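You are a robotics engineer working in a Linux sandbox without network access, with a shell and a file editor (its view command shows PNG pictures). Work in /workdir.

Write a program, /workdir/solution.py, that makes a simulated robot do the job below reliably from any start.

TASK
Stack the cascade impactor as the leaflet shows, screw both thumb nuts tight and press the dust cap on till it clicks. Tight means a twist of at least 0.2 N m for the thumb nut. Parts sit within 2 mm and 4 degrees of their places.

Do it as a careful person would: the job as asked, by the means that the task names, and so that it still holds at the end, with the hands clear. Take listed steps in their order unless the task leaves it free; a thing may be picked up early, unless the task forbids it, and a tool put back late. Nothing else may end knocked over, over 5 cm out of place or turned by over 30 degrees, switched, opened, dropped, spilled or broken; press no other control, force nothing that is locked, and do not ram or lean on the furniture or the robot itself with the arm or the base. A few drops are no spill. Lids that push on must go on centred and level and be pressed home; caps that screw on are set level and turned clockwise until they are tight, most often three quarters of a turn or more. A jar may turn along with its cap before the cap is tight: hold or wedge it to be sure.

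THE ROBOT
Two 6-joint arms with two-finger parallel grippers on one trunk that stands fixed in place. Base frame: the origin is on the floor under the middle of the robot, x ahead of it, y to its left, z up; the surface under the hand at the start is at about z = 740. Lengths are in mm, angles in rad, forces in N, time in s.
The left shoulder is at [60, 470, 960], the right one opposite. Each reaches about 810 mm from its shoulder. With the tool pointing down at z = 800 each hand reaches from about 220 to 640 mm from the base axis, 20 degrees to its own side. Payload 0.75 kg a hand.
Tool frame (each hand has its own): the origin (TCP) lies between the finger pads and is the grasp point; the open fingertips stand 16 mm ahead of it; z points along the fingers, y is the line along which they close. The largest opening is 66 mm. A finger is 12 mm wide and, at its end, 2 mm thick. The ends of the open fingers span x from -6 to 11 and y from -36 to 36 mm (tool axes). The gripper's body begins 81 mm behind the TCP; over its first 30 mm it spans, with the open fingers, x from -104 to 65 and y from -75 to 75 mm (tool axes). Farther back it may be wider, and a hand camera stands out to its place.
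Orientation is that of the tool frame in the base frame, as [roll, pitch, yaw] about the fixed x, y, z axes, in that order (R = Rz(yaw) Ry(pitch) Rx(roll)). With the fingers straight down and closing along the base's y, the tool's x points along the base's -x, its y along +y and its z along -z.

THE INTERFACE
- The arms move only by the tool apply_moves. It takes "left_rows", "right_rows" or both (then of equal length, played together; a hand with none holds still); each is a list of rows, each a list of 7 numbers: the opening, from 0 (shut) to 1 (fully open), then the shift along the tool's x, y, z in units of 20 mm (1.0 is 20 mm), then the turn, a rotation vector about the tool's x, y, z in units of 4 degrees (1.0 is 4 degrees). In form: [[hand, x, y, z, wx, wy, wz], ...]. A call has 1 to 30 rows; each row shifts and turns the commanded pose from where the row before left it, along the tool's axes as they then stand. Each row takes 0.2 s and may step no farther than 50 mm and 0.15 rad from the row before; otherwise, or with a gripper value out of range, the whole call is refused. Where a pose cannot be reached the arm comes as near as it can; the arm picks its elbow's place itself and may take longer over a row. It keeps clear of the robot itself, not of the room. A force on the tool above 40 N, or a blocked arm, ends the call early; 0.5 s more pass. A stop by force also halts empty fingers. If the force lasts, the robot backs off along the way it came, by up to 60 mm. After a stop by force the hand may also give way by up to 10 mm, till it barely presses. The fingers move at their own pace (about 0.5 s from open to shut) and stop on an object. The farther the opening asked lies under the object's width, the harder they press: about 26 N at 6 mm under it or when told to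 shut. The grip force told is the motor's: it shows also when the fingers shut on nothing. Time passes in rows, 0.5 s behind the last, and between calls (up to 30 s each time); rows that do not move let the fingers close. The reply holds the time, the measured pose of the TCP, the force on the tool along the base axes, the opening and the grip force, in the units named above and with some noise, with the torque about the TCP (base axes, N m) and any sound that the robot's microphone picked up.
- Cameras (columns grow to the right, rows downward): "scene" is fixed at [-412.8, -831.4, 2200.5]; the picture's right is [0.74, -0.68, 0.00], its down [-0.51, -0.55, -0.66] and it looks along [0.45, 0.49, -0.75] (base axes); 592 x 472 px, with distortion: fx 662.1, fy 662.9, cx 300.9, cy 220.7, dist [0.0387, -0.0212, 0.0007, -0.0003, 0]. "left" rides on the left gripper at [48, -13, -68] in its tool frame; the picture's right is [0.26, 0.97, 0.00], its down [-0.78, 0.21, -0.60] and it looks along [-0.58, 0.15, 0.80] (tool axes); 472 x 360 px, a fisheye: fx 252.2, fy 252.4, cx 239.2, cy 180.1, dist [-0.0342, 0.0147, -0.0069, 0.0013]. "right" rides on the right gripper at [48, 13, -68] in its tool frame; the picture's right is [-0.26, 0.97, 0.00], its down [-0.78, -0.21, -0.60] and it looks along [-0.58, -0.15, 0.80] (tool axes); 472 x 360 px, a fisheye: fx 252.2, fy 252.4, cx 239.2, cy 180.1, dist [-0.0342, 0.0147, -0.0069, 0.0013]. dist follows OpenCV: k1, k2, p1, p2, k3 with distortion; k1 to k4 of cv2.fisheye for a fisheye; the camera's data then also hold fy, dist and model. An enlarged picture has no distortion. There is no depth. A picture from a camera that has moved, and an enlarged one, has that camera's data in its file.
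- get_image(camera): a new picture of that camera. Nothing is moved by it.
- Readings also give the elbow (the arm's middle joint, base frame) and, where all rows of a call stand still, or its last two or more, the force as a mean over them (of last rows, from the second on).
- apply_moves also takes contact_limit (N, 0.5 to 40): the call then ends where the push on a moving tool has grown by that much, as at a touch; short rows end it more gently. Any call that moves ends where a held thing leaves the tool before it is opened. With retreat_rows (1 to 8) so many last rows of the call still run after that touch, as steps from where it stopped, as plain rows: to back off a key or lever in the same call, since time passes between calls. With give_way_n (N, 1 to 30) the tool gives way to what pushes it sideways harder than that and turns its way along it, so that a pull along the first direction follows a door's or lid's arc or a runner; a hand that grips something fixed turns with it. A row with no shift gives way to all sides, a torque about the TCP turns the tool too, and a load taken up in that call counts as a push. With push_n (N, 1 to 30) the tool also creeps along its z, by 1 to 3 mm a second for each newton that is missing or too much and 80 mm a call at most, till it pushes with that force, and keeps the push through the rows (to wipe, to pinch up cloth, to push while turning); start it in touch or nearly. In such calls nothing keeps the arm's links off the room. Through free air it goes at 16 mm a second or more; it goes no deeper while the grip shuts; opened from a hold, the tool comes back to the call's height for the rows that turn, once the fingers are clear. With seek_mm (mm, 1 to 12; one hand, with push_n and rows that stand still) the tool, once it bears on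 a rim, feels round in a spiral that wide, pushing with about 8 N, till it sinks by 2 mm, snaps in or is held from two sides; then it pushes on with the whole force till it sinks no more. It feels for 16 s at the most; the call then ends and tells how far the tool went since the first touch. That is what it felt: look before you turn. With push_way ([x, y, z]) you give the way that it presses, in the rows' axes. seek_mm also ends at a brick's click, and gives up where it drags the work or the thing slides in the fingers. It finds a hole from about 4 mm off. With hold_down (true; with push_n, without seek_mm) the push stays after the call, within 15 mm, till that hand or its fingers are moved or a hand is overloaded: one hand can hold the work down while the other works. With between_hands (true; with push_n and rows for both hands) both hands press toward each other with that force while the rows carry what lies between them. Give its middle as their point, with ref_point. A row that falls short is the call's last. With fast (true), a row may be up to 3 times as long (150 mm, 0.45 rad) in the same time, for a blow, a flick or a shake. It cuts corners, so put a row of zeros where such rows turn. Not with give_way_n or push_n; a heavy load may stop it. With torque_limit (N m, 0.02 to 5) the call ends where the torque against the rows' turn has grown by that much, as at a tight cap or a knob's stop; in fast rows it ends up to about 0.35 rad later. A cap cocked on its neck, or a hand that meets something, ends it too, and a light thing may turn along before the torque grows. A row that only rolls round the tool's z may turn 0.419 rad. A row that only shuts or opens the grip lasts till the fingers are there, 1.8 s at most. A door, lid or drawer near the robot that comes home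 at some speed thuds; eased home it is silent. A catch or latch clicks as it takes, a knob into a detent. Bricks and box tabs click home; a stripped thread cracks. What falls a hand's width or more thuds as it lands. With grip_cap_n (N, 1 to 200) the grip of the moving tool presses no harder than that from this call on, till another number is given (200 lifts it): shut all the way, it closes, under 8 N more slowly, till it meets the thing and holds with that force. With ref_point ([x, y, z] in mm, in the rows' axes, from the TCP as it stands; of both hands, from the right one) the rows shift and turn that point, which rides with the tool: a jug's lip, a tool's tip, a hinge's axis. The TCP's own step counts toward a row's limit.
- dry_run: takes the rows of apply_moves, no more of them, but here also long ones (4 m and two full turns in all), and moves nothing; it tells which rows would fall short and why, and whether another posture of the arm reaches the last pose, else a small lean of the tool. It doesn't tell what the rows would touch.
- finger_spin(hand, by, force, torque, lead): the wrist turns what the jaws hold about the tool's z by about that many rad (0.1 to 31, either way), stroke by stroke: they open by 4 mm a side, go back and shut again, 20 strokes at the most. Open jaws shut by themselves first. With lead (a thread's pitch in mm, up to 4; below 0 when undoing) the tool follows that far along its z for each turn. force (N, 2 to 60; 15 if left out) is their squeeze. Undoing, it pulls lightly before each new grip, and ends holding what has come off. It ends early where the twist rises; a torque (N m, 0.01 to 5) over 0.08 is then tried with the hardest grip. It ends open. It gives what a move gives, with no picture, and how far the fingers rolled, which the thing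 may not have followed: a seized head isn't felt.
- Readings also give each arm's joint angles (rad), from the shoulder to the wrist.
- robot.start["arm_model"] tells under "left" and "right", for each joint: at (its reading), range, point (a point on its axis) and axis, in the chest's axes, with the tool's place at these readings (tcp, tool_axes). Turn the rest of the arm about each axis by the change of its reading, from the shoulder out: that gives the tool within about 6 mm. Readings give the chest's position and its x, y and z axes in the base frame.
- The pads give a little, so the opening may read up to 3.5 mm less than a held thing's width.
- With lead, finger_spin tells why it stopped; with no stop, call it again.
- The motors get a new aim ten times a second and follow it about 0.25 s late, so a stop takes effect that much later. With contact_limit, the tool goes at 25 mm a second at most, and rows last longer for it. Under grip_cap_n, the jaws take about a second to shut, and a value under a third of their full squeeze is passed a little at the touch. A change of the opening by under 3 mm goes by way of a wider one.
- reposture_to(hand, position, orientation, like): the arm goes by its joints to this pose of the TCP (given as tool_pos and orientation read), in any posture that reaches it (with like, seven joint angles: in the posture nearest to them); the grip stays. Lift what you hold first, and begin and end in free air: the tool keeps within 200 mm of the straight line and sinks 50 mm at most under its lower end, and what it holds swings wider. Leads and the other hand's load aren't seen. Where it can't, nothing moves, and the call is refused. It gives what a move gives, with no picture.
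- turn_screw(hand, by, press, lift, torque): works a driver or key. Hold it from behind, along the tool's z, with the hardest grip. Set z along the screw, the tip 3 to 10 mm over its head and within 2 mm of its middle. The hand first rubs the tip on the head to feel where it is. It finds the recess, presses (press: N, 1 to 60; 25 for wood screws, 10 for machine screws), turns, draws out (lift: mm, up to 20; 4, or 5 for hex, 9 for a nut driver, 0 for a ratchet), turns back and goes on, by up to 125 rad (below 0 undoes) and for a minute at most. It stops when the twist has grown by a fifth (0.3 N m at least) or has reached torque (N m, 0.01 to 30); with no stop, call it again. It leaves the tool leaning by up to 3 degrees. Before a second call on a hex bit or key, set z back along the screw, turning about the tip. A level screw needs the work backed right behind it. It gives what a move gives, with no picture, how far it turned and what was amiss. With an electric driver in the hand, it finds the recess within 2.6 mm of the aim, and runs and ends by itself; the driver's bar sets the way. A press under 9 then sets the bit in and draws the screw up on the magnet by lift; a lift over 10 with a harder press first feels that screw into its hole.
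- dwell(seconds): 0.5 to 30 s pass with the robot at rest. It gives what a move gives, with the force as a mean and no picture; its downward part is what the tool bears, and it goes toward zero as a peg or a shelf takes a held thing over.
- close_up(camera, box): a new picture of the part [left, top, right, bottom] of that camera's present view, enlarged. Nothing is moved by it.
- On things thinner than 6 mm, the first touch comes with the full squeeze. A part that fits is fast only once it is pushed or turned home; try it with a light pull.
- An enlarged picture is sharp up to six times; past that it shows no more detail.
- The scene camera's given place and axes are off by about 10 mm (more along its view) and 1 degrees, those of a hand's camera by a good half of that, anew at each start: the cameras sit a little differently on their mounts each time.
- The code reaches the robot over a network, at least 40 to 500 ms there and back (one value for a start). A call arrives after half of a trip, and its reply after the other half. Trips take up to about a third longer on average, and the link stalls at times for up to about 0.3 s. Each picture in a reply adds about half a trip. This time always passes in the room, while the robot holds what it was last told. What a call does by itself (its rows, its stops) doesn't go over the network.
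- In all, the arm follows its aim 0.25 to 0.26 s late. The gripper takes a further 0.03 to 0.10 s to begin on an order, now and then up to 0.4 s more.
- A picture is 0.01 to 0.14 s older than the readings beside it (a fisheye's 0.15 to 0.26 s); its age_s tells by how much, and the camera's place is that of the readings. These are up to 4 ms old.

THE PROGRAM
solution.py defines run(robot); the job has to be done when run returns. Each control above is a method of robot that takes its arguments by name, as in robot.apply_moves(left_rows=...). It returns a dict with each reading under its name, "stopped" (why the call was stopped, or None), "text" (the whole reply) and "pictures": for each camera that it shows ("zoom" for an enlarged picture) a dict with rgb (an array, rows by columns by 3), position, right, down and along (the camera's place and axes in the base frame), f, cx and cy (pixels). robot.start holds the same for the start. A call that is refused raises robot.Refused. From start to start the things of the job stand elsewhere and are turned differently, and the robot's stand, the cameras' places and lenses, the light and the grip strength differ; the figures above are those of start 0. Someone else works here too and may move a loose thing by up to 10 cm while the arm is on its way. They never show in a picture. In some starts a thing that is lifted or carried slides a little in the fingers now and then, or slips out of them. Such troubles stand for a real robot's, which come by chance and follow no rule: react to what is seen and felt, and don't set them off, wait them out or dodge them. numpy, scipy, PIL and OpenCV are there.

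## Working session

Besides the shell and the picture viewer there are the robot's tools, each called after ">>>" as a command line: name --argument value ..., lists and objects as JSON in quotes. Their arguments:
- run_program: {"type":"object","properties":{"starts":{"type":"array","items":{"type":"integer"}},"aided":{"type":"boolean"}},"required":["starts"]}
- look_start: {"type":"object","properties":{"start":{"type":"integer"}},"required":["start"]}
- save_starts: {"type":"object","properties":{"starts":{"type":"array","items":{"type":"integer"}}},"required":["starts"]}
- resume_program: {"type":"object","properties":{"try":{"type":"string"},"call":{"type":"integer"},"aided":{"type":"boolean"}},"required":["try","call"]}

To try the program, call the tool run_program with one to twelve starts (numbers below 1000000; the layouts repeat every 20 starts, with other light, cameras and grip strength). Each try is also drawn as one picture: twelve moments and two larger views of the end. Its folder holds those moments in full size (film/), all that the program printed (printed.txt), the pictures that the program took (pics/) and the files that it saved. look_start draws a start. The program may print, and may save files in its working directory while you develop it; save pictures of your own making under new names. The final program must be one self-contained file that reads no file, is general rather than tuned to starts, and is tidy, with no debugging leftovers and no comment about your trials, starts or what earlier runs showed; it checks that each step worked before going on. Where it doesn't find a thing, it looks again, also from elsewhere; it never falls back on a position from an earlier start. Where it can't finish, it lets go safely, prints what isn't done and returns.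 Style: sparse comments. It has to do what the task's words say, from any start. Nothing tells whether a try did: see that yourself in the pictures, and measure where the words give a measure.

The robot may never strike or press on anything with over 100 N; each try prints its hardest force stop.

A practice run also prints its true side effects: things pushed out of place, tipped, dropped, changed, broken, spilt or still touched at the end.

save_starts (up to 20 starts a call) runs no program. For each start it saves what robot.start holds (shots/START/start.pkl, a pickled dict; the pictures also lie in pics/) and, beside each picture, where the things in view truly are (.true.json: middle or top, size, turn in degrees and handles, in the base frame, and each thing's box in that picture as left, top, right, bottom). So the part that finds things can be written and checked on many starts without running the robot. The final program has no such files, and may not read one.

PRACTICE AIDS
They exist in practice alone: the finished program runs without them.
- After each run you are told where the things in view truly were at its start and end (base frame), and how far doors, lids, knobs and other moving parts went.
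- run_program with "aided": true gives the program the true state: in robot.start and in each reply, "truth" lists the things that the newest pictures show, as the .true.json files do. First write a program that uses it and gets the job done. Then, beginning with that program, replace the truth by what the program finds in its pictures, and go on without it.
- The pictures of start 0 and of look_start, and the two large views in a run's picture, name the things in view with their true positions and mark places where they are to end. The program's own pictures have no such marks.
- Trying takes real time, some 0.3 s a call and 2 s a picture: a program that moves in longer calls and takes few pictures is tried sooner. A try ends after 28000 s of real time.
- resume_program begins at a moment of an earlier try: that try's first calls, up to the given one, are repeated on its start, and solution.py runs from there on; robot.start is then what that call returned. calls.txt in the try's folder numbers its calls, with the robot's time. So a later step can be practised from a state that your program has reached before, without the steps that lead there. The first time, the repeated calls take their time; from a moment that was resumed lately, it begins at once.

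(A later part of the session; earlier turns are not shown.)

>>> run_program --starts '[2000,2005,2008,2012,2016,2019,3004,3010]' --aided true

```text
start 2000: the program ran to its end; ended at 2657 s after 1105 calls; force stops 0; side effects: ci nut0 is still touched; picture: runs/026_start2000/film.png
truly, at the start (base frame, mm): impactor base middle [441.0, 63.0, 834.0], turned -88.0 degrees; filter holder middle [566.0, -339.0, 748.0], turned -139.0 degrees; collection plate middle [363.0, -236.0, 748.0], turned 32.0 degrees; jet stage middle [497.0, 300.0, 749.0], turned -19.0 degrees; collection plate middle [438.0, 184.0, 748.0], turned -95.0 degrees; jet stage middle [296.0, -61.0, 749.0], turned -5.0 degrees; collection plate middle [270.0, 242.0, 748.0], turned -176.0 degrees; jet stage middle [340.0, 203.0, 749.0], turned -87.0 degrees; collection plate middle [302.0, 73.0, 748.0], turned 170.0 degrees; jet stage middle [376.0, -347.0, 749.0], turned 7.0 degrees; inlet cone middle [402.0, 333.0, 767.0], turned -3.0 degrees; yoke bar middle [410.0, -120.0, 744.0], turned -37.0 degrees; thumb nut middle [489.0, -417.0, 747.0], turned 107.0 degrees; thumb nut middle [264.0, -233.0, 747.0], turned 154.0 degrees; dust cap middle [454.0, -216.0, 748.0], turned 80.0 degrees; leaflet middle [575.0, -32.0, 888.0], turned -89.0 degrees
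truly, at the end (base frame, mm): impactor base middle [441.0, 63.0, 834.0], turned -88.0 degrees; filter holder middle [566.0, -339.0, 748.0], turned -139.0 degrees; collection plate middle [381.0, -240.0, 748.0], turned 143.0 degrees; jet stage middle [497.0, 300.0, 749.0], turned -19.0 degrees; collection plate middle [438.0, 184.0, 748.0], turned -95.0 degrees; jet stage middle [301.0, -320.0, 750.0], turned -4.0 degrees; collection plate middle [270.0, 242.0, 748.0], turned -176.0 degrees; jet stage middle [340.0, 203.0, 749.0], turned -87.0 degrees; collection plate middle [306.0, 85.0, 748.0], turned -172.0 degrees; jet stage middle [424.0, -286.0, 749.0], turned 9.0 degrees; inlet cone middle [402.0, 333.0, 767.0], turned -3.0 degrees; yoke bar middle [320.0, -40.0, 744.0], turned -45.0 degrees; thumb nut middle [264.0, -233.0, 747.0], turned 154.0 degrees; dust cap middle [382.0, -359.0, 748.0], turned -163.0 degrees
Setback: no way to stand the thumb nut up
Setback: no way to stand the thumb nut up
Setback: no way to stand the thumb nut up
Setback: no way to stand the thumb nut up

start 2005: the program ran to its end; ended at 2634 s after 1078 calls; force stops 0; side effects: ci nut0 on the floor; ci cap on the floor; picture: runs/026_start2005/film.png
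truly, at the start (base frame, mm): impactor base middle [497.0, -1.0, 834.0], turned -99.0 degrees; filter holder middle [517.0, -155.0, 748.0], turned -103.0 degrees; collection plate middle [332.0, -165.0, 748.0], turned 16.0 degrees; jet stage middle [539.0, 382.0, 749.0], turned 95.0 degrees; collection plate middle [510.0, 275.0, 748.0], turned 115.0 degrees; jet stage middle [403.0, -269.0, 749.0], turned -24.0 degrees; collection plate middle [385.0, -85.0, 748.0], turned -16.0 degrees; jet stage middle [432.0, 378.0, 749.0], turned -173.0 degrees; collection plate middle [342.0, 235.0, 748.0], turned 49.0 degrees; jet stage middle [317.0, -303.0, 749.0], turned 48.0 degrees; inlet cone middle [529.0, 167.0, 767.0], turned 77.0 degrees; yoke bar middle [359.0, 73.0, 744.0], turned 27.0 degrees; thumb nut middle [406.0, -354.0, 747.0], turned 160.0 degrees; thumb nut middle [422.0, -164.0, 747.0], turned -12.0 degrees; dust cap middle [476.0, -322.0, 748.0], turned 96.0 degrees; leaflet middle [640.0, 0.0, 888.0], turned -90.0 degrees
truly, at the end (base frame, mm): impactor base middle [497.0, -1.0, 834.0], turned -99.0 degrees; filter holder middle [517.0, -155.0, 748.0], turned -103.0 degrees; collection plate middle [331.0, -165.0, 748.0], turned 15.0 degrees; jet stage middle [539.0, 382.0, 749.0], turned 95.0 degrees; collection plate middle [522.0, 240.0, 748.0], turned 150.0 degrees; jet stage middle [403.0, -269.0, 749.0], turned -24.0 degrees; collection plate middle [338.0, -60.0, 748.0], turned -175.0 degrees; jet stage middle [463.0, 244.0, 749.0], turned 7.0 degrees; collection plate middle [338.0, 318.0, 748.0], turned 60.0 degrees; jet stage middle [317.0, -302.0, 749.0], turned 47.0 degrees; inlet cone middle [398.0, 217.0, 767.0], turned -54.0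 degrees; yoke bar middle [359.0, 74.0, 744.0], turned 26.0 degrees; thumb nut middle [569.0, -100.0, 747.0], turned 73.0 degrees; dust cap middle [335.0, -174.0, 8.0], turned 60.0 degrees; impinger head middle [314.0, 770.0, 803.0], turned 90.0 degrees; impinger head middle [256.0, 770.0, 803.0], turned -90.0 degrees
Setback: no way to stand the thumb nut up
Setback: no way to bring the thumb nut to its place
Setback: no way to stand the thumb nut up
Setback: the dust cap is not in sight
Setback: the dust cap is not in sight
Setback: the dust cap is not in sight

start 2008: the program ran to its end; ended at 2099 s after 893 calls; force stops 0; side effects: none; picture: runs/026_start2008/film.png
truly, at the start (base frame, mm): impactor base middle [415.0, -28.0, 834.0], turned 101.0 degrees; filter holder middle [582.0, -264.0, 748.0], turned -49.0 degrees; collection plate middle [482.0, -192.0, 748.0], turned -89.0 degrees; jet stage middle [554.0, 347.0, 749.0], turned -34.0 degrees; collection plate middle [457.0, 369.0, 748.0], turned 92.0 degrees; jet stage middle [328.0, -239.0, 749.0], turned 82.0 degrees; collection plate middle [368.0, 131.0, 748.0], turned 20.0 degrees; jet stage middle [334.0, 300.0, 749.0], turned -100.0 degrees; collection plate middle [284.0, 121.0, 748.0], turned 151.0 degrees; jet stage middle [409.0, -191.0, 749.0], turned 157.0 degrees; inlet cone middle [482.0, 193.0, 767.0], turned -89.0 degrees; yoke bar middle [302.0, 2.0, 744.0], turned -106.0 degrees; thumb nut middle [253.0, -321.0, 747.0], turned -164.0 degrees; thumb nut middle [335.0, -144.0, 747.0], turned 68.0 degrees; dust cap middle [457.0, -386.0, 748.0], turned 154.0 degrees; leaflet middle [583.0, 20.0, 888.0], turned -90.0 degrees
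truly, at the end (base frame, mm): impactor base middle [415.0, -28.0, 834.0], turned 101.0 degrees; filter holder middle [582.0, -264.0, 748.0], turned -49.0 degrees; collection plate middle [495.0, -188.0, 748.0], turned -77.0 degrees; jet stage middle [554.0, 347.0, 749.0], turned -34.0 degrees; collection plate middle [457.0, 369.0, 748.0], turned 92.0 degrees; jet stage middle [556.0, -217.0, 749.0], turned 139.0 degrees; collection plate middle [369.0, 130.0, 748.0], turned 20.0 degrees; jet stage middle [334.0, 300.0, 749.0], turned -100.0 degrees; collection plate middle [284.0, 121.0, 748.0], turned 151.0 degrees; jet stage middle [441.0, -282.0, 749.0], turned 67.0 degrees; inlet cone middle [482.0, 193.0, 767.0], turned -89.0 degrees; yoke bar middle [312.0, 92.0, 752.0], turned -113.0 degrees; thumb nut middle [253.0, -321.0, 747.0], turned -164.0 degrees; thumb nut middle [405.0, -118.0, 753.0], turned -53.0 degrees; dust cap middle [449.0, -350.0, 748.0], turned 110.0 degrees; impinger head middle [322.0, 770.0, 803.0], turned -90.0 degrees
Setback: no way to stand the thumb nut up
Setback: no way to stand the thumb nut up
Setback: no way to stand the thumb nut up
Setback: no way to stand the green stage up
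Setback: no way to stand the green stage up
Setback: no way to stand the green stage up
Setback: no way to bring the yoke bar to its place
Setback: no way to bring the yoke bar to its place
Setback: no way to bring the yoke bar to its place

start 2012: the program ran to its end; ended at 3080 s after 1149 calls; force stops 0; side effects: ci nut1 on the floor; picture: runs/026_start2012/film.png
truly, at the start (base frame, mm): impactor base middle [423.0, -27.0, 834.0], turned 175.0 degrees; filter holder middle [288.0, -344.0, 748.0], turned 145.0 degrees; collection plate middle [441.0, -184.0, 748.0], turned -50.0 degrees; jet stage middle [476.0, 326.0, 749.0], turned 177.0 degrees; collection plate middle [415.0, 131.0, 748.0], turned -105.0 degrees; jet stage middle [311.0, 81.0, 749.0], turned -133.0 degrees; collection plate middle [393.0, 320.0, 748.0], turned -38.0 degrees; jet stage middle [367.0, 223.0, 749.0], turned -88.0 degrees; collection plate middle [302.0, 305.0, 748.0], turned -40.0 degrees; jet stage middle [427.0, -312.0, 749.0], turned 65.0 degrees; inlet cone middle [490.0, 130.0, 767.0], turned -90.0 degrees; yoke bar middle [304.0, -204.0, 744.0], turned -64.0 degrees; thumb nut middle [424.0, -423.0, 747.0], turned 11.0 degrees; thumb nut middle [536.0, -328.0, 747.0], turned 101.0 degrees; dust cap middle [285.0, -34.0, 748.0], turned 178.0 degrees; leaflet middle [583.0, -30.0, 888.0], turned -90.0 degrees
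truly, at the end (base frame, mm): impactor base middle [423.0, -27.0, 834.0], turned 175.0 degrees; filter holder middle [288.0, -344.0, 748.0], turned 145.0 degrees; collection plate middle [356.0, -216.0, 748.0], turned -31.0 degrees; jet stage middle [476.0, 326.0, 749.0], turned 177.0 degrees; collection plate middle [284.0, -58.0, 748.0], turned 134.0 degrees; jet stage middle [310.0, 94.0, 749.0], turned -126.0 degrees; collection plate middle [393.0, 319.0, 748.0], turned -38.0 degrees; jet stage middle [286.0, 161.0, 749.0], turned -22.0 degrees; collection plate middle [304.0, 309.0, 748.0], turned -52.0 degrees; jet stage middle [421.0, -310.0, 749.0], turned 62.0 degrees; inlet cone middle [406.0, 60.0, 767.0], turned -117.0 degrees; yoke bar middle [304.0, -204.0, 744.0], turned -64.0 degrees; thumb nut middle [463.0, -359.0, 747.0], turned 43.0 degrees; dust cap middle [365.0, -137.0, 748.0], turned 56.0 degrees
Setback: no way to stand the thumb nut up
Setback: the collection plate is not where it was

start 2016: the program ran to its end; ended at 2391 s after 998 calls; force stops 0; side effects: none; picture: runs/026_start2016/film.png
truly, at the start (base frame, mm): impactor base middle [423.0, -100.0, 834.0], turned 22.0 degrees; filter holder middle [476.0, -244.0, 748.0], turned -119.0 degrees; collection plate middle [442.0, 34.0, 748.0], turned -27.0 degrees; jet stage middle [610.0, 294.0, 749.0], turned 56.0 degrees; collection plate middle [464.0, 393.0, 748.0], turned -57.0 degrees; jet stage middle [298.0, -208.0, 749.0], turned 178.0 degrees; collection plate middle [482.0, 172.0, 748.0], turned -27.0 degrees; jet stage middle [375.0, 355.0, 749.0], turned 55.0 degrees; collection plate middle [318.0, 249.0, 748.0], turned 165.0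 degrees; jet stage middle [419.0, -326.0, 749.0], turned -74.0 degrees; inlet cone middle [467.0, 266.0, 767.0], turned -31.0 degrees; yoke bar middle [354.0, 123.0, 744.0], turned 66.0 degrees; thumb nut middle [560.0, -295.0, 747.0], turned 62.0 degrees; thumb nut middle [318.0, -295.0, 747.0], turned 120.0 degrees; dust cap middle [292.0, -10.0, 748.0], turned -59.0 degrees; leaflet middle [619.0, -42.0, 888.0], turned -86.0 degrees
truly, at the end (base frame, mm): impactor base middle [423.0, -100.0, 834.0], turned 22.0 degrees; filter holder middle [480.0, -244.0, 748.0], turned -120.0 degrees; collection plate middle [442.0, 34.0, 748.0], turned -27.0 degrees; jet stage middle [630.0, 286.0, 749.0], turned 82.0 degrees; collection plate middle [456.0, 398.0, 748.0], turned -49.0 degrees; jet stage middle [294.0, -207.0, 750.0], turned 173.0 degrees; collection plate middle [283.0, 162.0, 748.0], turned -75.0 degrees; jet stage middle [375.0, 355.0, 749.0], turned 55.0 degrees; collection plate middle [318.0, 249.0, 748.0], turned 167.0 degrees; jet stage middle [342.0, -258.0, 749.0], turned 148.0 degrees; inlet cone middle [483.0, 221.0, 767.0], turned -121.0 degrees; yoke bar middle [354.0, 123.0, 744.0], turned 66.0 degrees; thumb nut middle [560.0, -295.0, 747.0], turned 62.0 degrees; thumb nut middle [428.0, -192.0, 747.0], turned -107.0 degrees; dust cap middle [546.0, -97.0, 750.0], turned 44.0 degrees
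Setback: the dust cap is not between the fingers
Setback: the dust cap is not between the fingers
Setback: the dust cap is not between the fingers

start 2019: the program ran to its end; ended at 2761 s after 1063 calls; force stops 0; side effects: none; picture: runs/026_start2019/film.png
truly, at the start (base frame, mm): impactor base middle [434.0, -11.0, 834.0], turned -86.0 degrees; filter holder middle [503.0, -318.0, 748.0], turned -158.0 degrees; collection plate middle [351.0, -288.0, 748.0], turned -140.0 degrees; jet stage middle [631.0, 298.0, 749.0], turned 56.0 degrees; collection plate middle [385.0, 299.0, 748.0], turned 31.0 degrees; jet stage middle [495.0, -161.0, 749.0], turned 157.0 degrees; collection plate middle [536.0, 311.0, 748.0], turned 71.0 degrees; jet stage middle [480.0, 117.0, 749.0], turned 169.0 degrees; collection plate middle [404.0, 207.0, 748.0], turned -52.0 degrees; jet stage middle [375.0, -145.0, 749.0], turned 96.0 degrees; inlet cone middle [499.0, 223.0, 767.0], turned -144.0 degrees; yoke bar middle [319.0, 18.0, 744.0], turned -95.0 degrees; thumb nut middle [303.0, -120.0, 747.0], turned 81.0 degrees; thumb nut middle [291.0, -198.0, 747.0], turned 24.0 degrees; dust cap middle [513.0, 28.0, 748.0], turned 3.0 degrees; leaflet middle [633.0, 20.0, 888.0], turned -90.0 degrees
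truly, at the end (base frame, mm): impactor base middle [434.0, -11.0, 834.0], turned -86.0 degrees; filter holder middle [503.0, -318.0, 748.0], turned -158.0 degrees; collection plate middle [382.0, -334.0, 748.0], turned -141.0 degrees; jet stage middle [631.0, 298.0, 749.0], turned 56.0 degrees; collection plate middle [385.0, 299.0, 748.0], turned 31.0 degrees; jet stage middle [495.0, -161.0, 749.0], turned 157.0 degrees; collection plate middle [536.0, 311.0, 748.0], turned 71.0 degrees; collection plate middle [454.0, 286.0, 748.0], turned 16.0 degrees; jet stage middle [283.0, -356.0, 749.0], turned -39.0 degrees; inlet cone middle [471.0, 365.0, 767.0], turned 88.0 degrees; yoke bar middle [318.0, 18.0, 744.0], turned -95.0 degrees; thumb nut middle [420.0, -213.0, 747.0], turned 58.0 degrees; thumb nut middle [290.0, -198.0, 747.0], turned 26.0 degrees; dust cap middle [415.0, 281.0, 750.0], turned -30.0 degrees; impinger head middle [314.0, 770.0, 803.0], turned 90.0 degrees; impinger head middle [256.0, 770.0, 803.0], turned -90.0 degrees
Setback: no way to stand the thumb nut up
Setback: right arm: stopped in row 1 (right hand): the held thing left the tool; the commanded pose is now the measured one
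Setback: no way to stand the dust cap up
Setback: no way to stand the dust cap up
Setback: no way to stand the dust cap up

start 3004: the program ran to its end; ended at 1491 s after 697 calls; force stops 0; side effects: none; picture: runs/026_start3004/film.png
truly, at the start (base frame, mm): impactor base middle [507.0, -69.0, 834.0], turned -89.0 degrees; filter holder middle [563.0, -396.0, 748.0], turned 64.0 degrees; collection plate middle [400.0, -458.0, 748.0], turned 67.0 degrees; jet stage middle [448.0, 158.0, 749.0], turned 168.0 degrees; collection plate middle [550.0, 165.0, 748.0], turned 79.0 degrees; jet stage middle [397.0, -143.0, 749.0], turned 53.0 degrees; collection plate middle [622.0, 214.0, 748.0], turned 3.0 degrees; jet stage middle [448.0, 278.0, 749.0], turned 117.0 degrees; collection plate middle [523.0, 90.0, 748.0], turned 89.0 degrees; jet stage middle [573.0, -190.0, 749.0], turned -92.0 degrees; inlet cone middle [441.0, 76.0, 767.0], turned 80.0 degrees; yoke bar middle [362.0, 15.0, 744.0], turned 69.0 degrees; thumb nut middle [525.0, -275.0, 747.0], turned 60.0 degrees; thumb nut middle [513.0, -197.0, 747.0], turned 28.0 degrees; dust cap middle [426.0, -325.0, 748.0], turned 31.0 degrees; leaflet middle [683.0, -80.0, 888.0], turned -90.0 degrees
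truly, at the end (base frame, mm): impactor base middle [504.0, -66.0, 834.0], turned -91.0 degrees; filter holder middle [504.0, -67.0, 783.0], turned 104.0 degrees; collection plate middle [504.0, -67.0, 794.0], turned 134.0 degrees; jet stage middle [504.0, -67.0, 806.0], turned 127.0 degrees; collection plate middle [504.0, -68.0, 843.0], turned -1.0 degrees; jet stage middle [504.0, -68.0, 831.0], turned 79.0 degrees; collection plate middle [505.0, -68.0, 868.0], turned -36.0 degrees; jet stage middle [505.0, -68.0, 856.0], turned 41.0 degrees; collection plate middle [504.0, -68.0, 819.0], turned 24.0 degrees; jet stage middle [505.0, -69.0, 881.0], turned -116.0 degrees; inlet cone middle [505.0, -69.0, 913.0], turned 55.0 degrees; yoke bar middle [441.0, -8.0, 744.0], turned 79.0 degrees; thumb nut middle [525.0, -275.0, 747.0], turned 60.0 degrees; thumb nut middle [513.0, -197.0, 747.0], turned 28.0 degrees; dust cap middle [426.0, -325.0, 748.0], turned 31.0 degrees; impinger head middle [306.0, 670.0, 803.0], turned -90.0 degrees
Setback: injected setback
Setback: right arm: injected drop
Setback: right arm: injected drop
Setback: no way to bring the yoke bar to its place
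Setback: no way to bring the yoke bar to its place
Setback: no way to bring the yoke bar to its place
Setback: no way to bring the yoke bar to its place
Setback: no way to bring the yoke bar to its place
done 10

start 3010: the program ran to its end; ended at 4414 s after 1854 calls; force stops 0; side effects: none; picture: runs/026_start3010/film.png
truly, at the start (base frame, mm): impactor base middle [460.0, -80.0, 834.0], turned -90.0 degrees; filter holder middle [320.0, -382.0, 748.0], turned 110.0 degrees; collection plate middle [504.0, -200.0, 748.0], turned 161.0 degrees; jet stage middle [614.0, 262.0, 749.0], turned -31.0 degrees; collection plate middle [441.0, 154.0, 748.0], turned -95.0 degrees; jet stage middle [332.0, -223.0, 749.0], turned -9.0 degrees; collection plate middle [504.0, 64.0, 748.0], turned -144.0 degrees; jet stage middle [312.0, 193.0, 749.0], turned 169.0 degrees; collection plate middle [451.0, 255.0, 748.0], turned -118.0 degrees; jet stage middle [493.0, -349.0, 749.0], turned -115.0 degrees; inlet cone middle [569.0, 144.0, 767.0], turned 89.0 degrees; yoke bar middle [326.0, -2.0, 744.0], turned 133.0 degrees; thumb nut middle [359.0, -302.0, 747.0], turned 76.0 degrees; thumb nut middle [343.0, -125.0, 747.0], turned 70.0 degrees; dust cap middle [429.0, -409.0, 748.0], turned 132.0 degrees; leaflet middle [624.0, -134.0, 888.0], turned -92.0 degrees
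truly, at the end (base frame, mm): impactor base middle [455.0, -76.0, 834.0], turned -90.0 degrees; filter holder middle [456.0, -76.0, 783.0], turned 169.0 degrees; collection plate middle [456.0, -75.0, 869.0], turned 155.0 degrees; jet stage middle [456.0, -76.0, 806.0], turned -43.0 degrees; collection plate middle [456.0, -76.0, 794.0], turned -149.0 degrees; jet stage middle [456.0, -75.0, 831.0], turned 50.0 degrees; collection plate middle [456.0, -75.0, 819.0], turned -126.0 degrees; jet stage middle [456.0, -75.0, 856.0], turned 83.0 degrees; collection plate middle [456.0, -74.0, 844.0], turned -176.0 degrees; thumb nut middle [456.0, -28.0, 925.0], turned 9.0 degrees; dust cap middle [525.0, -101.0, 748.0], turned 171.0 degrees; impinger head middle [314.0, 670.0, 803.0], turned 90.0 degrees; impinger head middle [256.0, 670.0, 803.0], turned -90.0 degrees; impinger head middle [372.0, 670.0, 803.0], turned -90.0 degrees; impinger head middle [198.0, 670.0, 803.0], turned -90.0 degrees; head stand middle [285.0, 670.0, 788.0], turned 0.0 degrees
Setback: the blue stage does not sit in its place
Setback: left arm: injected drop
Setback: left arm: stopped in row 9 (left hand): the held thing left the tool; the commanded pose is now the measured one
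Setback: left arm: stopped in row 10 (left hand): the held thing left the tool; the commanded pose is now the measured one
Setback: injected setback
Setback: right arm: injected drop
Setback: the dust cap is not in sight
Setback: the dust cap is not in sight
Setback: the dust cap is not in sight
Setback: the dust cap is not in sight
Setback: the dust cap is not in sight
done 13
```

```bash
cd /workdir; cp -r src src_026; for d in 2000 2005 2008; do echo "## $d"; grep -E "TRUE|TRIAL|SETBACK|DROP|stray" runs/026_start$d/out.txt | sed -e 's/np.float64//g; s/\.0,/,/g; s/\.0\]/]/g; s/views //; s/ cpu [0-9]*//; s/thumb //; s/collection //; s/dust //; s/jet //' | cut -c1-130; done
```

```text
## 2000
28 TRIAL nut 1 58.8
41 DROP nut [ 429.9 -376.6  927.3]
87 TRUE ('nut', 0, [264, -233, 747], 0.0) thought True 87 [323.9 199.1 753.5] -0.0 4
87 stray 227.34939614559417
87 TRIAL nut 1 None
87 SETBACK no way to stand the nut up
132 TRUE ('nut', 180, [445, -563, 747], 0.0) thought True 180 [ 442.5 -565.1  747.5] 0.0 4
132 stray 699.5856999785562
165 TRUE ('nut', 90, [463, -362, 753], -3.0) thought True 90 [ 462.3 -363.   753.4] -0.0 4
197 TRUE ('nut', 0, [469, -355, 747], 0.0) thought True 0 [ 467.8 -356.2  747.5] -0.0 4
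212 DROP nut [ 353.9 -332.9  939. ]
257 TRUE ('nut', 0, [264, -233, 747], 0.0) thought True 22 [329.9 200.2 749.9] -0.0 4
257 stray 225.57845967033242
257 TRIAL nut 0 None
257 SETBACK no way to stand the nut up
303 TRUE None thought False 0 [342.  188.  747.5] 0.0 4
316 TRUE ('nut', 0, [264, -233, 747], 0.0) thought False 0 [352.  210.  747.5] 0.0 4
320 TRUE None thought True 134 [519.5 -23.4 762.6] 8.1 1
320 stray 228.4314095268384
320 SETBACK no way to stand the nut up
366 TRUE None thought True 124 [356.6 197.9 754.8] -0.0 4
366 stray 211.53965303830486
366 SETBACK no way to stand the nut up
366 TRIAL cap 1 None
379 DROP cap [ 394.  -214.5  817.8]
423 TRUE None thought True 0 [ 452.4 -183.   747.5] -0.0 4
423 stray 311.0110138625978
423 TRIAL cap 1 None
439 DROP cap [ 400.6 -174.2  840.2]
484 TRUE None thought True 180 [ 389.3 -263.7  747.6] -0.0 4
484 stray 380.4369682066687
484 TRIAL cap 0 None
514 TRUE None thought True 180 [ 339.1 -318.8  747.6] -0.0 4
547 TRUE ('cap', 90, [342, -319, 750], -3.0) thought True 90 [ 341.2 -319.   750. ] -0.0 4
578 TRUE None thought True 0 [ 340.5 -319.6  747.5] -0.0 4
594 TRIAL green stage 1 None
624 DROP green stage [ 378.2 -227.1  830.6]
668 TRUE ('stage', 28, [384, -202, 757], -4.0) thought True 27 [ 383.5 -202.4  757.4] -0.0 4
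668 stray 277.2805662744788
668 TRIAL green stage 1 None
700 TRUE None thought True 0 [ 299.4 -140.8  749.5] 0.0 4
715 DROP green stage [ 292.5 -257.6  859.3]
761 TRUE None thought True 0 [ 291.5 -268.8  749.5] 0.0 4
761 stray 372.2066620684639
761 TRIAL green stage 0 None
777 TRIAL plate 1 None
789 DROP plate [ 336.7 -292.5  814. ]
835 TRUE None thought True 0 [ 353.  -281.4  748. ] -0.0 4
835 stray 357.59515561132173
835 TRIAL plate 1 None
847 DROP plate [ 422.2 -315.5  805.2]
891 TRUE None thought True 40 [ 424.4 -324.   758.7] 0.0 4
891 stray 387.9239220225123
891 TRIAL plate 0 None
922 TRUE ('plate', 0, [381, -198, 748], 0.0) thought True 0 [ 380.8 -197.8  748. ] -0.0 4
938 TRIAL yoke bar 1 None
956 DROP yoke bar [ 308.5 -199.   848.6]
1003 TRUE None thought True 0 [ 303.6 -209.8  744.5] -0.0 4
1003 stray 337.8523803758214
1003 TRIAL yoke bar 1 None
1039 DROP yoke bar [302.6  12.7 879.6]
1085 TRUE ('yoke bar', 0, [287, 14, 744], 0.0) thought True 0 [288.   13.5 744.5] -0.0 4
1085 stray 244.5803186732028
1085 TRIAL yoke bar 0 None
## 2005
28 TRIAL nut 1 56.1
40 DROP nut [ 484.7 -112.2  902. ]
78 TRUE ('nut', 0, [569, -100, 747], 0.0) thought True 0 [572.6 -98.6 747.5] -0.0 2
78 stray 201.60513113638874
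78 TRIAL nut 1 None
92 DROP nut [ 375.5 -334.   852.8]
137 TRUE ('nut', 0, [569, -100, 747], 0.0) thought True 34 [448.1 380.4 750.7] -0.0 4
137 stray 464.52473291330716
137 TRIAL nut 0 None
137 SETBACK no way to stand the nut up
182 TRUE ('nut', 0, [569, -100, 747], 0.0) thought True 0 [444.7 367.8 747.5] -0.0 4
182 stray 454.60599008226615
182 SETBACK no way to bring the nut to its place
227 TRUE ('nut', 0, [569, -100, 747], 0.0) thought True 129 [438.2 398.7 754.6] -0.0 4
227 SETBACK no way to stand the nut up
227 TRIAL cap 1 None
240 DROP cap [ 380.4 -278.2  900.2]
285 TRUE ('cap', 0, [335, -174, 8], -740.0) thought False 0 [636.  520.  747.5] 0.0 4
297 TRUE ('cap', 0, [335, -174, 8], -740.0) thought False 0 [670.  544.  747.5] 0.0 4
311 TRUE ('cap', 0, [335, -174, 8], -740.0) thought False 0 [546.  602.  747.5] 0.0 4
326 TRUE ('cap', 0, [335, -174, 8], -740.0) thought False 0 [500.8   0.3 747.5] 0.0 4
326 TRIAL cap 1 None
340 TRUE ('cap', 0, [335, -174, 8], -740.0) thought False 0 [636.  520.  747.5] 0.0 4
352 TRUE ('cap', 0, [335, -174, 8], -740.0) thought False 0 [670.  544.  747.5] 0.0 4
366 TRUE ('cap', 0, [335, -174, 8], -740.0) thought False 0 [546.  602.  747.5] 0.0 4
366 SETBACK the cap is not in sight
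412 TRUE ('cap', 0, [335, -174, 8], -740.0) thought False 0 [634.  510.  747.5] 0.0 4
424 TRUE ('cap', 0, [335, -174, 8], -740.0) thought False 0 [670.  550.  747.5] 0.0 4
437 TRUE ('cap', 0, [335, -174, 8], -740.0) thought False 0 [582.  512.  747.5] 0.0 4
451 TRUE ('cap', 0, [335, -174, 8], -740.0) thought False 0 [500.6  -0.3 747.5] 0.0 4
465 TRUE ('cap', 0, [335, -174, 8], -740.0) thought False 0 [634.  510.  747.5] 0.0 4
477 TRUE ('cap', 0, [335, -174, 8], -740.0) thought False 0 [670.  550.  747.5] 0.0 4
490 TRUE ('cap', 0, [335, -174, 8], -740.0) thought False 0 [582.  512.  747.5] 0.0 4
490 SETBACK the cap is not in sight
536 TRUE ('cap', 0, [335, -174, 8], -740.0) thought False 0 [636.  508.  747.5] 0.0 4
549 TRUE ('cap', 0, [335, -174, 8], -740.0) thought False 0 [540.  548.  747.5] 0.0 4
561 TRUE ('cap', 0, [335, -174, 8], -740.0) thought False 0 [672.  544.  747.5] 0.0 4
576 TRUE ('cap', 0, [335, -174, 8], -740.0) thought False 0 [500.9   1.6 747.5] 0.0 4
590 TRUE ('cap', 0, [335, -174, 8], -740.0) thought False 0 [636.  508.  747.5] 0.0 4
603 TRUE ('cap', 0, [335, -174, 8], -740.0) thought False 0 [540.  548.  747.5] 0.0 4
615 TRUE ('cap', 0, [335, -174, 8], -740.0) thought False 0 [672.  544.  747.5] 0.0 4
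615 SETBACK the cap is not in sight
615 TRIAL plate 1 None
630 DROP plate [ 370.6 -147.6  859.8]
676 TRUE ('plate', 0, [338, -60, 748], 0.0) thought True 0 [341.9 -57.7 748. ] -0.0 4
676 stray 175.50576312018575
676 TRIAL plate 1 None
691 DROP plate [519.6 212.6 861.9]
737 TRUE ('plate', 0, [522, 228, 748], 0.0) thought True 0 [525.1 231.9 748. ] -0.0 4
737 stray 236.3531441734717
737 TRIAL plate 0 None
755 TRIAL yellow stage 1 None
769 DROP yellow stage [358.8 279.6 802.4]
814 TRUE ('stage', 30, [362, 286, 758], -8.0) thought True 30 [364.4 288.2 758. ] -0.0 4
814 stray 327.8117726509338
814 TRIAL yellow stage 1 None
845 TRUE ('stage', 0, [396, 238, 749], 0.0) thought True 0 [398.6 240.3 749.5] -0.0 4
858 DROP yellow stage [492.6 208.2 870. ]
904 TRUE ('stage', 0, [433, 201, 749], 0.0) thought True 0 [437.  203.5 749.5] -0.0 4
904 stray 236.73241848201292
904 TRIAL yellow stage 0 None
922 TRIAL inlet cone 1 None
934 DROP inlet cone [486.  215.3 821.2]
980 TRUE ('inlet cone', 0, [492, 199, 767], 0.0) thought True 0 [495.6 202.3 767.5] -0.0 4
980 stray 248.88787862066744
980 TRIAL inlet cone 1 None
1010 DROP inlet cone [386.  104.7 860. ]
1056 TRUE ('inlet cone', 0, [475, 171, 767], 0.0) thought True 0 [477.3 174.  767.5] 0.0 4
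1056 stray 227.3630693748872
1056 TRIAL inlet cone 0 None
## 2008
28 TRIAL nut 1 57.3
41 DROP nut [ 422.8 -217.3  912.6]
85 TRUE ('nut', 0, [466, -239, 747], 0.0) thought True 0 [ 466.2 -236.1  747.5] -0.0 4
85 stray 320.1142679005611
85 TRIAL nut 1 None
97 DROP nut [ 409.1 -210.6  933.4]
144 TRUE ('nut', 90, [405, -118, 753], -3.0) thought True 91 [ 404.5 -115.3  753.4] -0.0 4
144 stray 224.21662051045277
144 TRIAL nut 0 None
144 SETBACK no way to stand the nut up
192 TRUE ('nut', 90, [405, -118, 753], -3.0) thought True 89 [ 404.3 -115.5  753.4] -0.0 4
192 stray 224.14785972186706
192 SETBACK no way to stand the nut up
240 TRUE ('nut', 90, [405, -118, 753], -3.0) thought True 90 [ 404.2 -115.4  753.4] -0.0 4
240 stray 224.1041744221665
240 SETBACK no way to stand the nut up
240 TRIAL cap 1 None
253 DROP cap [ 436.8 -232.9  807.2]
298 TRUE ('cap', 90, [411, -321, 750], -3.0) thought True 92 [ 410.9 -319.2  750. ] -0.0 4
298 stray 347.83831818906344
298 TRIAL cap 1 None
332 TRUE ('cap', 0, [421, -322, 748], 0.0) thought True 0 [ 421.4 -319.7  747.5] -0.0 4
344 DROP cap [ 461.2 -270.8  846.7]
389 TRUE ('cap', 180, [400, -305, 748], 0.0) thought True 180 [ 399.7 -303.   747.6] -0.0 4
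389 stray 336.12088031546796
389 TRIAL cap 0 None
422 TRUE ('cap', 90, [398, -324, 750], -4.0) thought True 91 [ 398.  -322.5  749.9] 0.0 4
454 TRUE ('cap', 0, [400, -322, 748], 0.0) thought True 0 [ 399.6 -320.2  747.5] -0.0 4
470 TRIAL green stage 1 None
482 DROP green stage [ 470.2 -254.9  821.8]
523 TRUE ('stage', 180, [556, -217, 749], 0.0) thought True 180 [ 556.4 -214.4  749.5] -0.0 3
523 stray 251.1911971149053
523 TRIAL green stage 1 None
523 SETBACK no way to stand the green stage up
567 TRUE ('stage', 180, [556, -217, 749], 0.0) thought True 180 [ 556.4 -214.6  749.5] -0.0 4
567 stray 251.33117928389413
567 SETBACK no way to stand the green stage up
608 TRUE ('stage', 180, [556, -217, 749], 0.0) thought True 180 [ 556.4 -214.3  749.5] -0.0 3
608 stray 251.2715628221779
608 SETBACK no way to stand the green stage up
608 TRIAL red stage 1 None
620 DROP red stage [ 402.6 -296.5  840.5]
665 TRUE ('stage', 14, [424, -327, 754], -2.0) thought True 13 [ 423.8 -324.5  753.8] 0.0 4
665 stray 323.7925554105529
665 TRIAL red stage 1 None
695 TRUE ('stage', 0, [380, -302, 749], 0.0) thought True 0 [ 379.6 -299.9  749.5] -0.0 4
709 DROP red stage [ 424.1 -230.7  791.6]
754 TRUE ('stage', 0, [420, -239, 749], 0.0) thought True 0 [ 419.8 -237.4  749.5] -0.0 4
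754 stray 249.6050196398187
754 TRIAL red stage 0 None
773 TRIAL yoke bar 1 None
785 DROP yoke bar [307.4  92.5 801. ]
831 TRUE ('yoke bar', 39, [312, 92, 752], 0.0) thought True 0 [309.5  94.3 744.5] 0.0 4
831 stray 219.88903180361012
831 TRIAL yoke bar 1 None
831 SETBACK no way to bring the yoke bar to its place
863 SETBACK no way to bring the yoke bar to its place
893 SETBACK no way to bring the yoke bar to its place
```

```bash
cd /workdir; cat > tmp/dr.sh <<'EOF'
for d in "$@"; do echo "## $d"; grep -E "TRUE|SETBACK|DROP" runs/$d/out.txt | sed -e 's/np.float64//g; s/\.[0-9]*//g; s/views //; s/ cpu [0-9]*//; s/thumb //; s/collection //; s/dust //; s/jet //; s/thought //; s/TRUE //; s/  */ /g; s/[,'"'"']//g' | cut -c1-110; done
EOF
sh tmp/dr.sh 026_start2012 026_start2016 026_start2019 026_start3004;  sh tmp/dr.sh 026_start3010 | head -24; grep stray runs/026_start3*/out.txt | cut -c1-60 | head -12
```

```text
## 026_start2012
42 DROP nut [ 447 -331 838 ]
88 (nut 180 [486 -341 747] 0) True 180 [ 481 -342 747] 0 4
119 (nut 90 [463 -360 754] -2) True 90 [ 459 -361 753] 0 4
151 (nut 0 [463 -357 747] 0) True 0 [ 458 -358 747] -0 4
165 DROP nut [ 366 -274 938]
209 (nut 0 [424 -423 747] 0) True 10 [374 230 748] -0 4
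209 SETBACK no way to stand the nut up
255 (nut 0 [424 -423 747] 0) True 0 [361 208 747] -0 4
286 DROP cap [ 299 -149 792]
333 (cap 0 [304 -151 748] 0) True 0 [ 298 -152 747] -0 4
362 DROP cap [ 418 -190 830]
406 (cap 180 [381 -194 748] 0) True 180 [ 376 -196 747] -0 4
436 (cap 90 [368 -159 750] -3) True 90 [ 363 -160 750 ] -0 4
466 None True 180 [ 358 -159 747] -0 4
499 (cap 90 [366 -140 750] -3) True 92 [ 361 -141 750 ] -0 4
531 (cap 0 [365 -139 748] 0) True 0 [ 359 -140 747] -0 4
564 DROP plate [ 323 -210 858]
609 (plate 0 [356 -216 748] 0) True 0 [ 350 -217 748 ] -0 4
625 DROP plate [306 81 860 ]
671 (plate 180 [271 12 748] 0) True 180 [266 10 748 ] 0 4
703 (plate 0 [282 -64 748] 0) True 165 [277 -59 753] -0 4
706 SETBACK the plate is not where it was
752 (plate 0 [282 -64 748] 0) True 0 [276 -65 748 ] -0 4
781 DROP yellow stage [360 313 795]
826 (stage 31 [361 295 758] -8) True 30 [356 294 758] -0 4
858 (stage 0 [365 221 749] 0) True 0 [359 220 749] -0 4
873 DROP yellow stage [313 319 833 ]
918 (stage 9 [315 313 766] 11) True 9 [309 313 765] 13 4
949 (stage 0 [345 220 749] 0) True 0 [339 219 749] -0 4
994 DROP inlet cone [294 42 802]
1040 (inlet cone 21 [300 38 772] -4) True 21 [294 36 771] 0 4
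1073 (inlet cone 0 [406 99 767] 0) True 0 [400 98 767] 0 4
1086 DROP inlet cone [421 -2 852]
1131 (inlet cone 0 [324 44 767] 0) True 0 [319 43 767] 0 4
## 026_start2016
41 DROP nut [ 438 -293 817]
85 (nut 180 [433 -256 747] 0) True 180 [ 430 -258 747] -0 4
118 (nut 90 [380 -234 753] -3) True 89 [ 377 -237 753] 0 4
150 (nut 0 [384 -238 747] 0) True 0 [ 382 -240 747] 0 4
162 DROP nut [ 361 -343 894]
206 (nut 0 [428 -207 747] 0) True 0 [ 426 -209 747] -0 4
236 DROP cap [304 59 810]
284 (cap 0 [305 59 748] 0) True 0 [303 56 747] -0 4
299 DROP cap [452 11 919]
335 (cap 90 [546 -97 750] -3) True 55 [ 527 -123 770] 18 1
340 SETBACK the cap is not between the fingers
375 (cap 90 [546 -97 750] -3) True 55 [ 526 -122 771] 19 1
380 SETBACK the cap is not between the fingers
415 (cap 90 [546 -97 750] -3) True 54 [ 529 -118 767] 15 1
420 SETBACK the cap is not between the fingers
455 DROP plate [295 214 837]
503 (plate 0 [279 170 748] 0) True 0 [275 169 748 ] -0 4
517 DROP plate [329 144 793]
564 (plate 0 [325 165 748] 0) True 0 [322 163 748 ] -0 4
616 DROP red stage [ 399 -221 863]
660 (stage 157 [444 -244 758] -3) True 157 [ 442 -245 758 ] 0 4
695 (stage 90 [380 -278 765] -5) True 90 [ 377 -279 765 ] -0 4
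728 (stage 0 [381 -277 749] 0) True 0 [ 378 -279 749] -0 4
742 DROP red stage [ 325 -233 860]
786 (stage 180 [408 -229 749] 0) True 180 [ 406 -230 749] 0 4
817 (stage 90 [381 -278 765] -5) True 90 [ 379 -280 765] -0 4
848 (stage 0 [382 -278 749] 0) True 0 [ 380 -279 749] -0 4
879 DROP inlet cone [504 378 813]
923 (inlet cone 0 [561 354 767] 0) True 0 [558 353 767] 0 4
935 DROP inlet cone [588 285 835]
980 (inlet cone 0 [597 325 767] 0) True 0 [594 325 767] 0 4
## 026_start2019
41 DROP nut [ 309 -151 830]
89 (nut 0 [309 -145 747] 0) True 0 [ 310 -148 747] -0 4
105 DROP nut [ 295 -189 830]
150 (nut 90 [358 -166 753] -6) True 90 [ 358 -171 753] 0 4
150 SETBACK no way to stand the nut up
197 (nut 90 [358 -166 753] -6) True 90 [ 358 -170 753] -0 4
228 (nut 0 [422 -214 747] 0) True 0 [ 421 -220 747] -0 4
243 SETBACK right arm: stopped in row 1 (right hand): the held thing left the tool; the commanded pose is now 
287 (nut 0 [439 -257 747] 0) True 0 [ 438 -262 747] -0 4
337 DROP cap [487 217 934]
382 (cap 90 [427 282 750] -3) True 90 [434 276 750 ] -0 4
382 SETBACK no way to stand the cap up
427 (cap 90 [427 282 750] -3) True 91 [434 276 749] -0 4
427 SETBACK no way to stand the cap up
472 (cap 90 [427 282 750] -3) True 90 [434 276 749] -0 4
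472 SETBACK no way to stand the cap up
489 DROP red stage [387 -6 855]
535 (stage 164 [324 -33 756] -3) True 165 [326 -37 755] 0 4
567 (stage 87 [319 -116 765] -10) True 88 [ 320 -120 765 ] -0 4
604 (stage 0 [318 -115 749] 0) True 0 [ 320 -119 749] -0 4
620 DROP red stage [ 327 -235 841]
664 (stage 0 [322 -219 749] 0) True 0 [ 322 -223 749] -0 4
696 DROP plate [473 168 842]
742 (plate 11 [472 165 752] -3) True 11 [478 157 751] -0 4
772 (plate 0 [413 185 748] 0) True 0 [419 179 748 ] -0 4
785 DROP plate [452 285 798]
830 (plate 0 [459 300 748] 0) True 0 [467 293 748 ] 0 4
865 DROP inlet cone [501 336 861]
911 (inlet cone 0 [454 541 767] 0) False 0 [232 17 767] 0 4
924 (inlet cone 0 [454 541 767] 0) False 0 [150 162 767] 0 4
939 (inlet cone 0 [454 541 767] 0) True 0 [466 536 767] 0 4
954 DROP inlet cone [473 307 821]
1000 (inlet cone 115 [506 380 757] -26) False 0 [ 220 -118 767] 0 4
1013 (inlet cone 115 [506 380 757] -26) True 117 [515 373 758] -0 4
1044 (inlet cone 0 [471 365 767] 0) True 0 [481 358 767] 0 4
## 026_start3004
298 SETBACK injected setback
347 (stage 0 [507 -69 856] 107) True 0 [505 -66 856 ] 106 4
407 DROP red stage [498 -65 900]
407 SETBACK right arm: injected drop
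529 DROP yoke bar [338 12 791]
529 SETBACK right arm: injected drop
575 (yoke bar 0 [441 -8 744] 0) True 0 [439 -5 744] 0 4
575 SETBACK no way to bring the yoke bar to its place
607 SETBACK no way to bring the yoke bar to its place
637 SETBACK no way to bring the yoke bar to its place
667 SETBACK no way to bring the yoke bar to its place
697 SETBACK no way to bring the yoke bar to its place
## 026_start3010
124 SETBACK the blue stage does not sit in its place
213 DROP plate [454 -77 846]
213 SETBACK left arm: injected drop
261 (plate 12 [391 -71 752] -3) True 12 [393 -69 751] 0 4
293 (plate 0 [399 59 748] 0) True 0 [400 60 748 ] -0 4
344 SETBACK left arm: stopped in row 9 (left hand): the held thing left the tool; the commanded pose is now th
390 (plate 0 [454 255 748] 0) True 0 [455 257 748] -0 4
512 SETBACK left arm: stopped in row 10 (left hand): the held thing left the tool; the commanded pose is now t
558 (inlet cone 0 [573 138 768] 0) True 0 [574 140 767] 0 4
1111 SETBACK injected setback
1155 (nut 0 [457 -124 928] 181) True 0 [ 458 -122 928] 180 4
1350 DROP cap [470 -95 976]
1350 SETBACK right arm: injected drop
1394 (cap 180 [525 -101 748] 0) False 0 [634 408 747] 0 4
1408 (cap 180 [525 -101 748] 0) False 0 [588 560 747] 0 4
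1424 (cap 180 [525 -101 748] 0) False 0 [457 -74 747] 0 4
1438 (cap 180 [525 -101 748] 0) False 0 [634 408 747] 0 4
1452 (cap 180 [525 -101 748] 0) False 0 [588 560 747] 0 4
1452 SETBACK the cap is not in sight
1497 (cap 180 [525 -101 748] 0) False 0 [634 408 747] 0 4
1510 (cap 180 [525 -101 748] 0) False 0 [642 516 747] 0 4
1526 (cap 180 [525 -101 748] 0) False 0 [457 -74 747] 0 4
1540 (cap 180 [525 -101 748] 0) False 0 [634 408 747] 0 4
runs/026_start3004/out.txt:347 stray 0.9466911957839347
runs/026_start3004/out.txt:575 stray 186.500196732449
runs/026_start3010/out.txt:261 stray 98.63211738838932
runs/026_start3010/out.txt:390 stray 346.26576196427305
runs/026_start3010/out.txt:558 stray 284.0101688562437
runs/026_start3010/out.txt:1155 stray 2.6263297211469308
```

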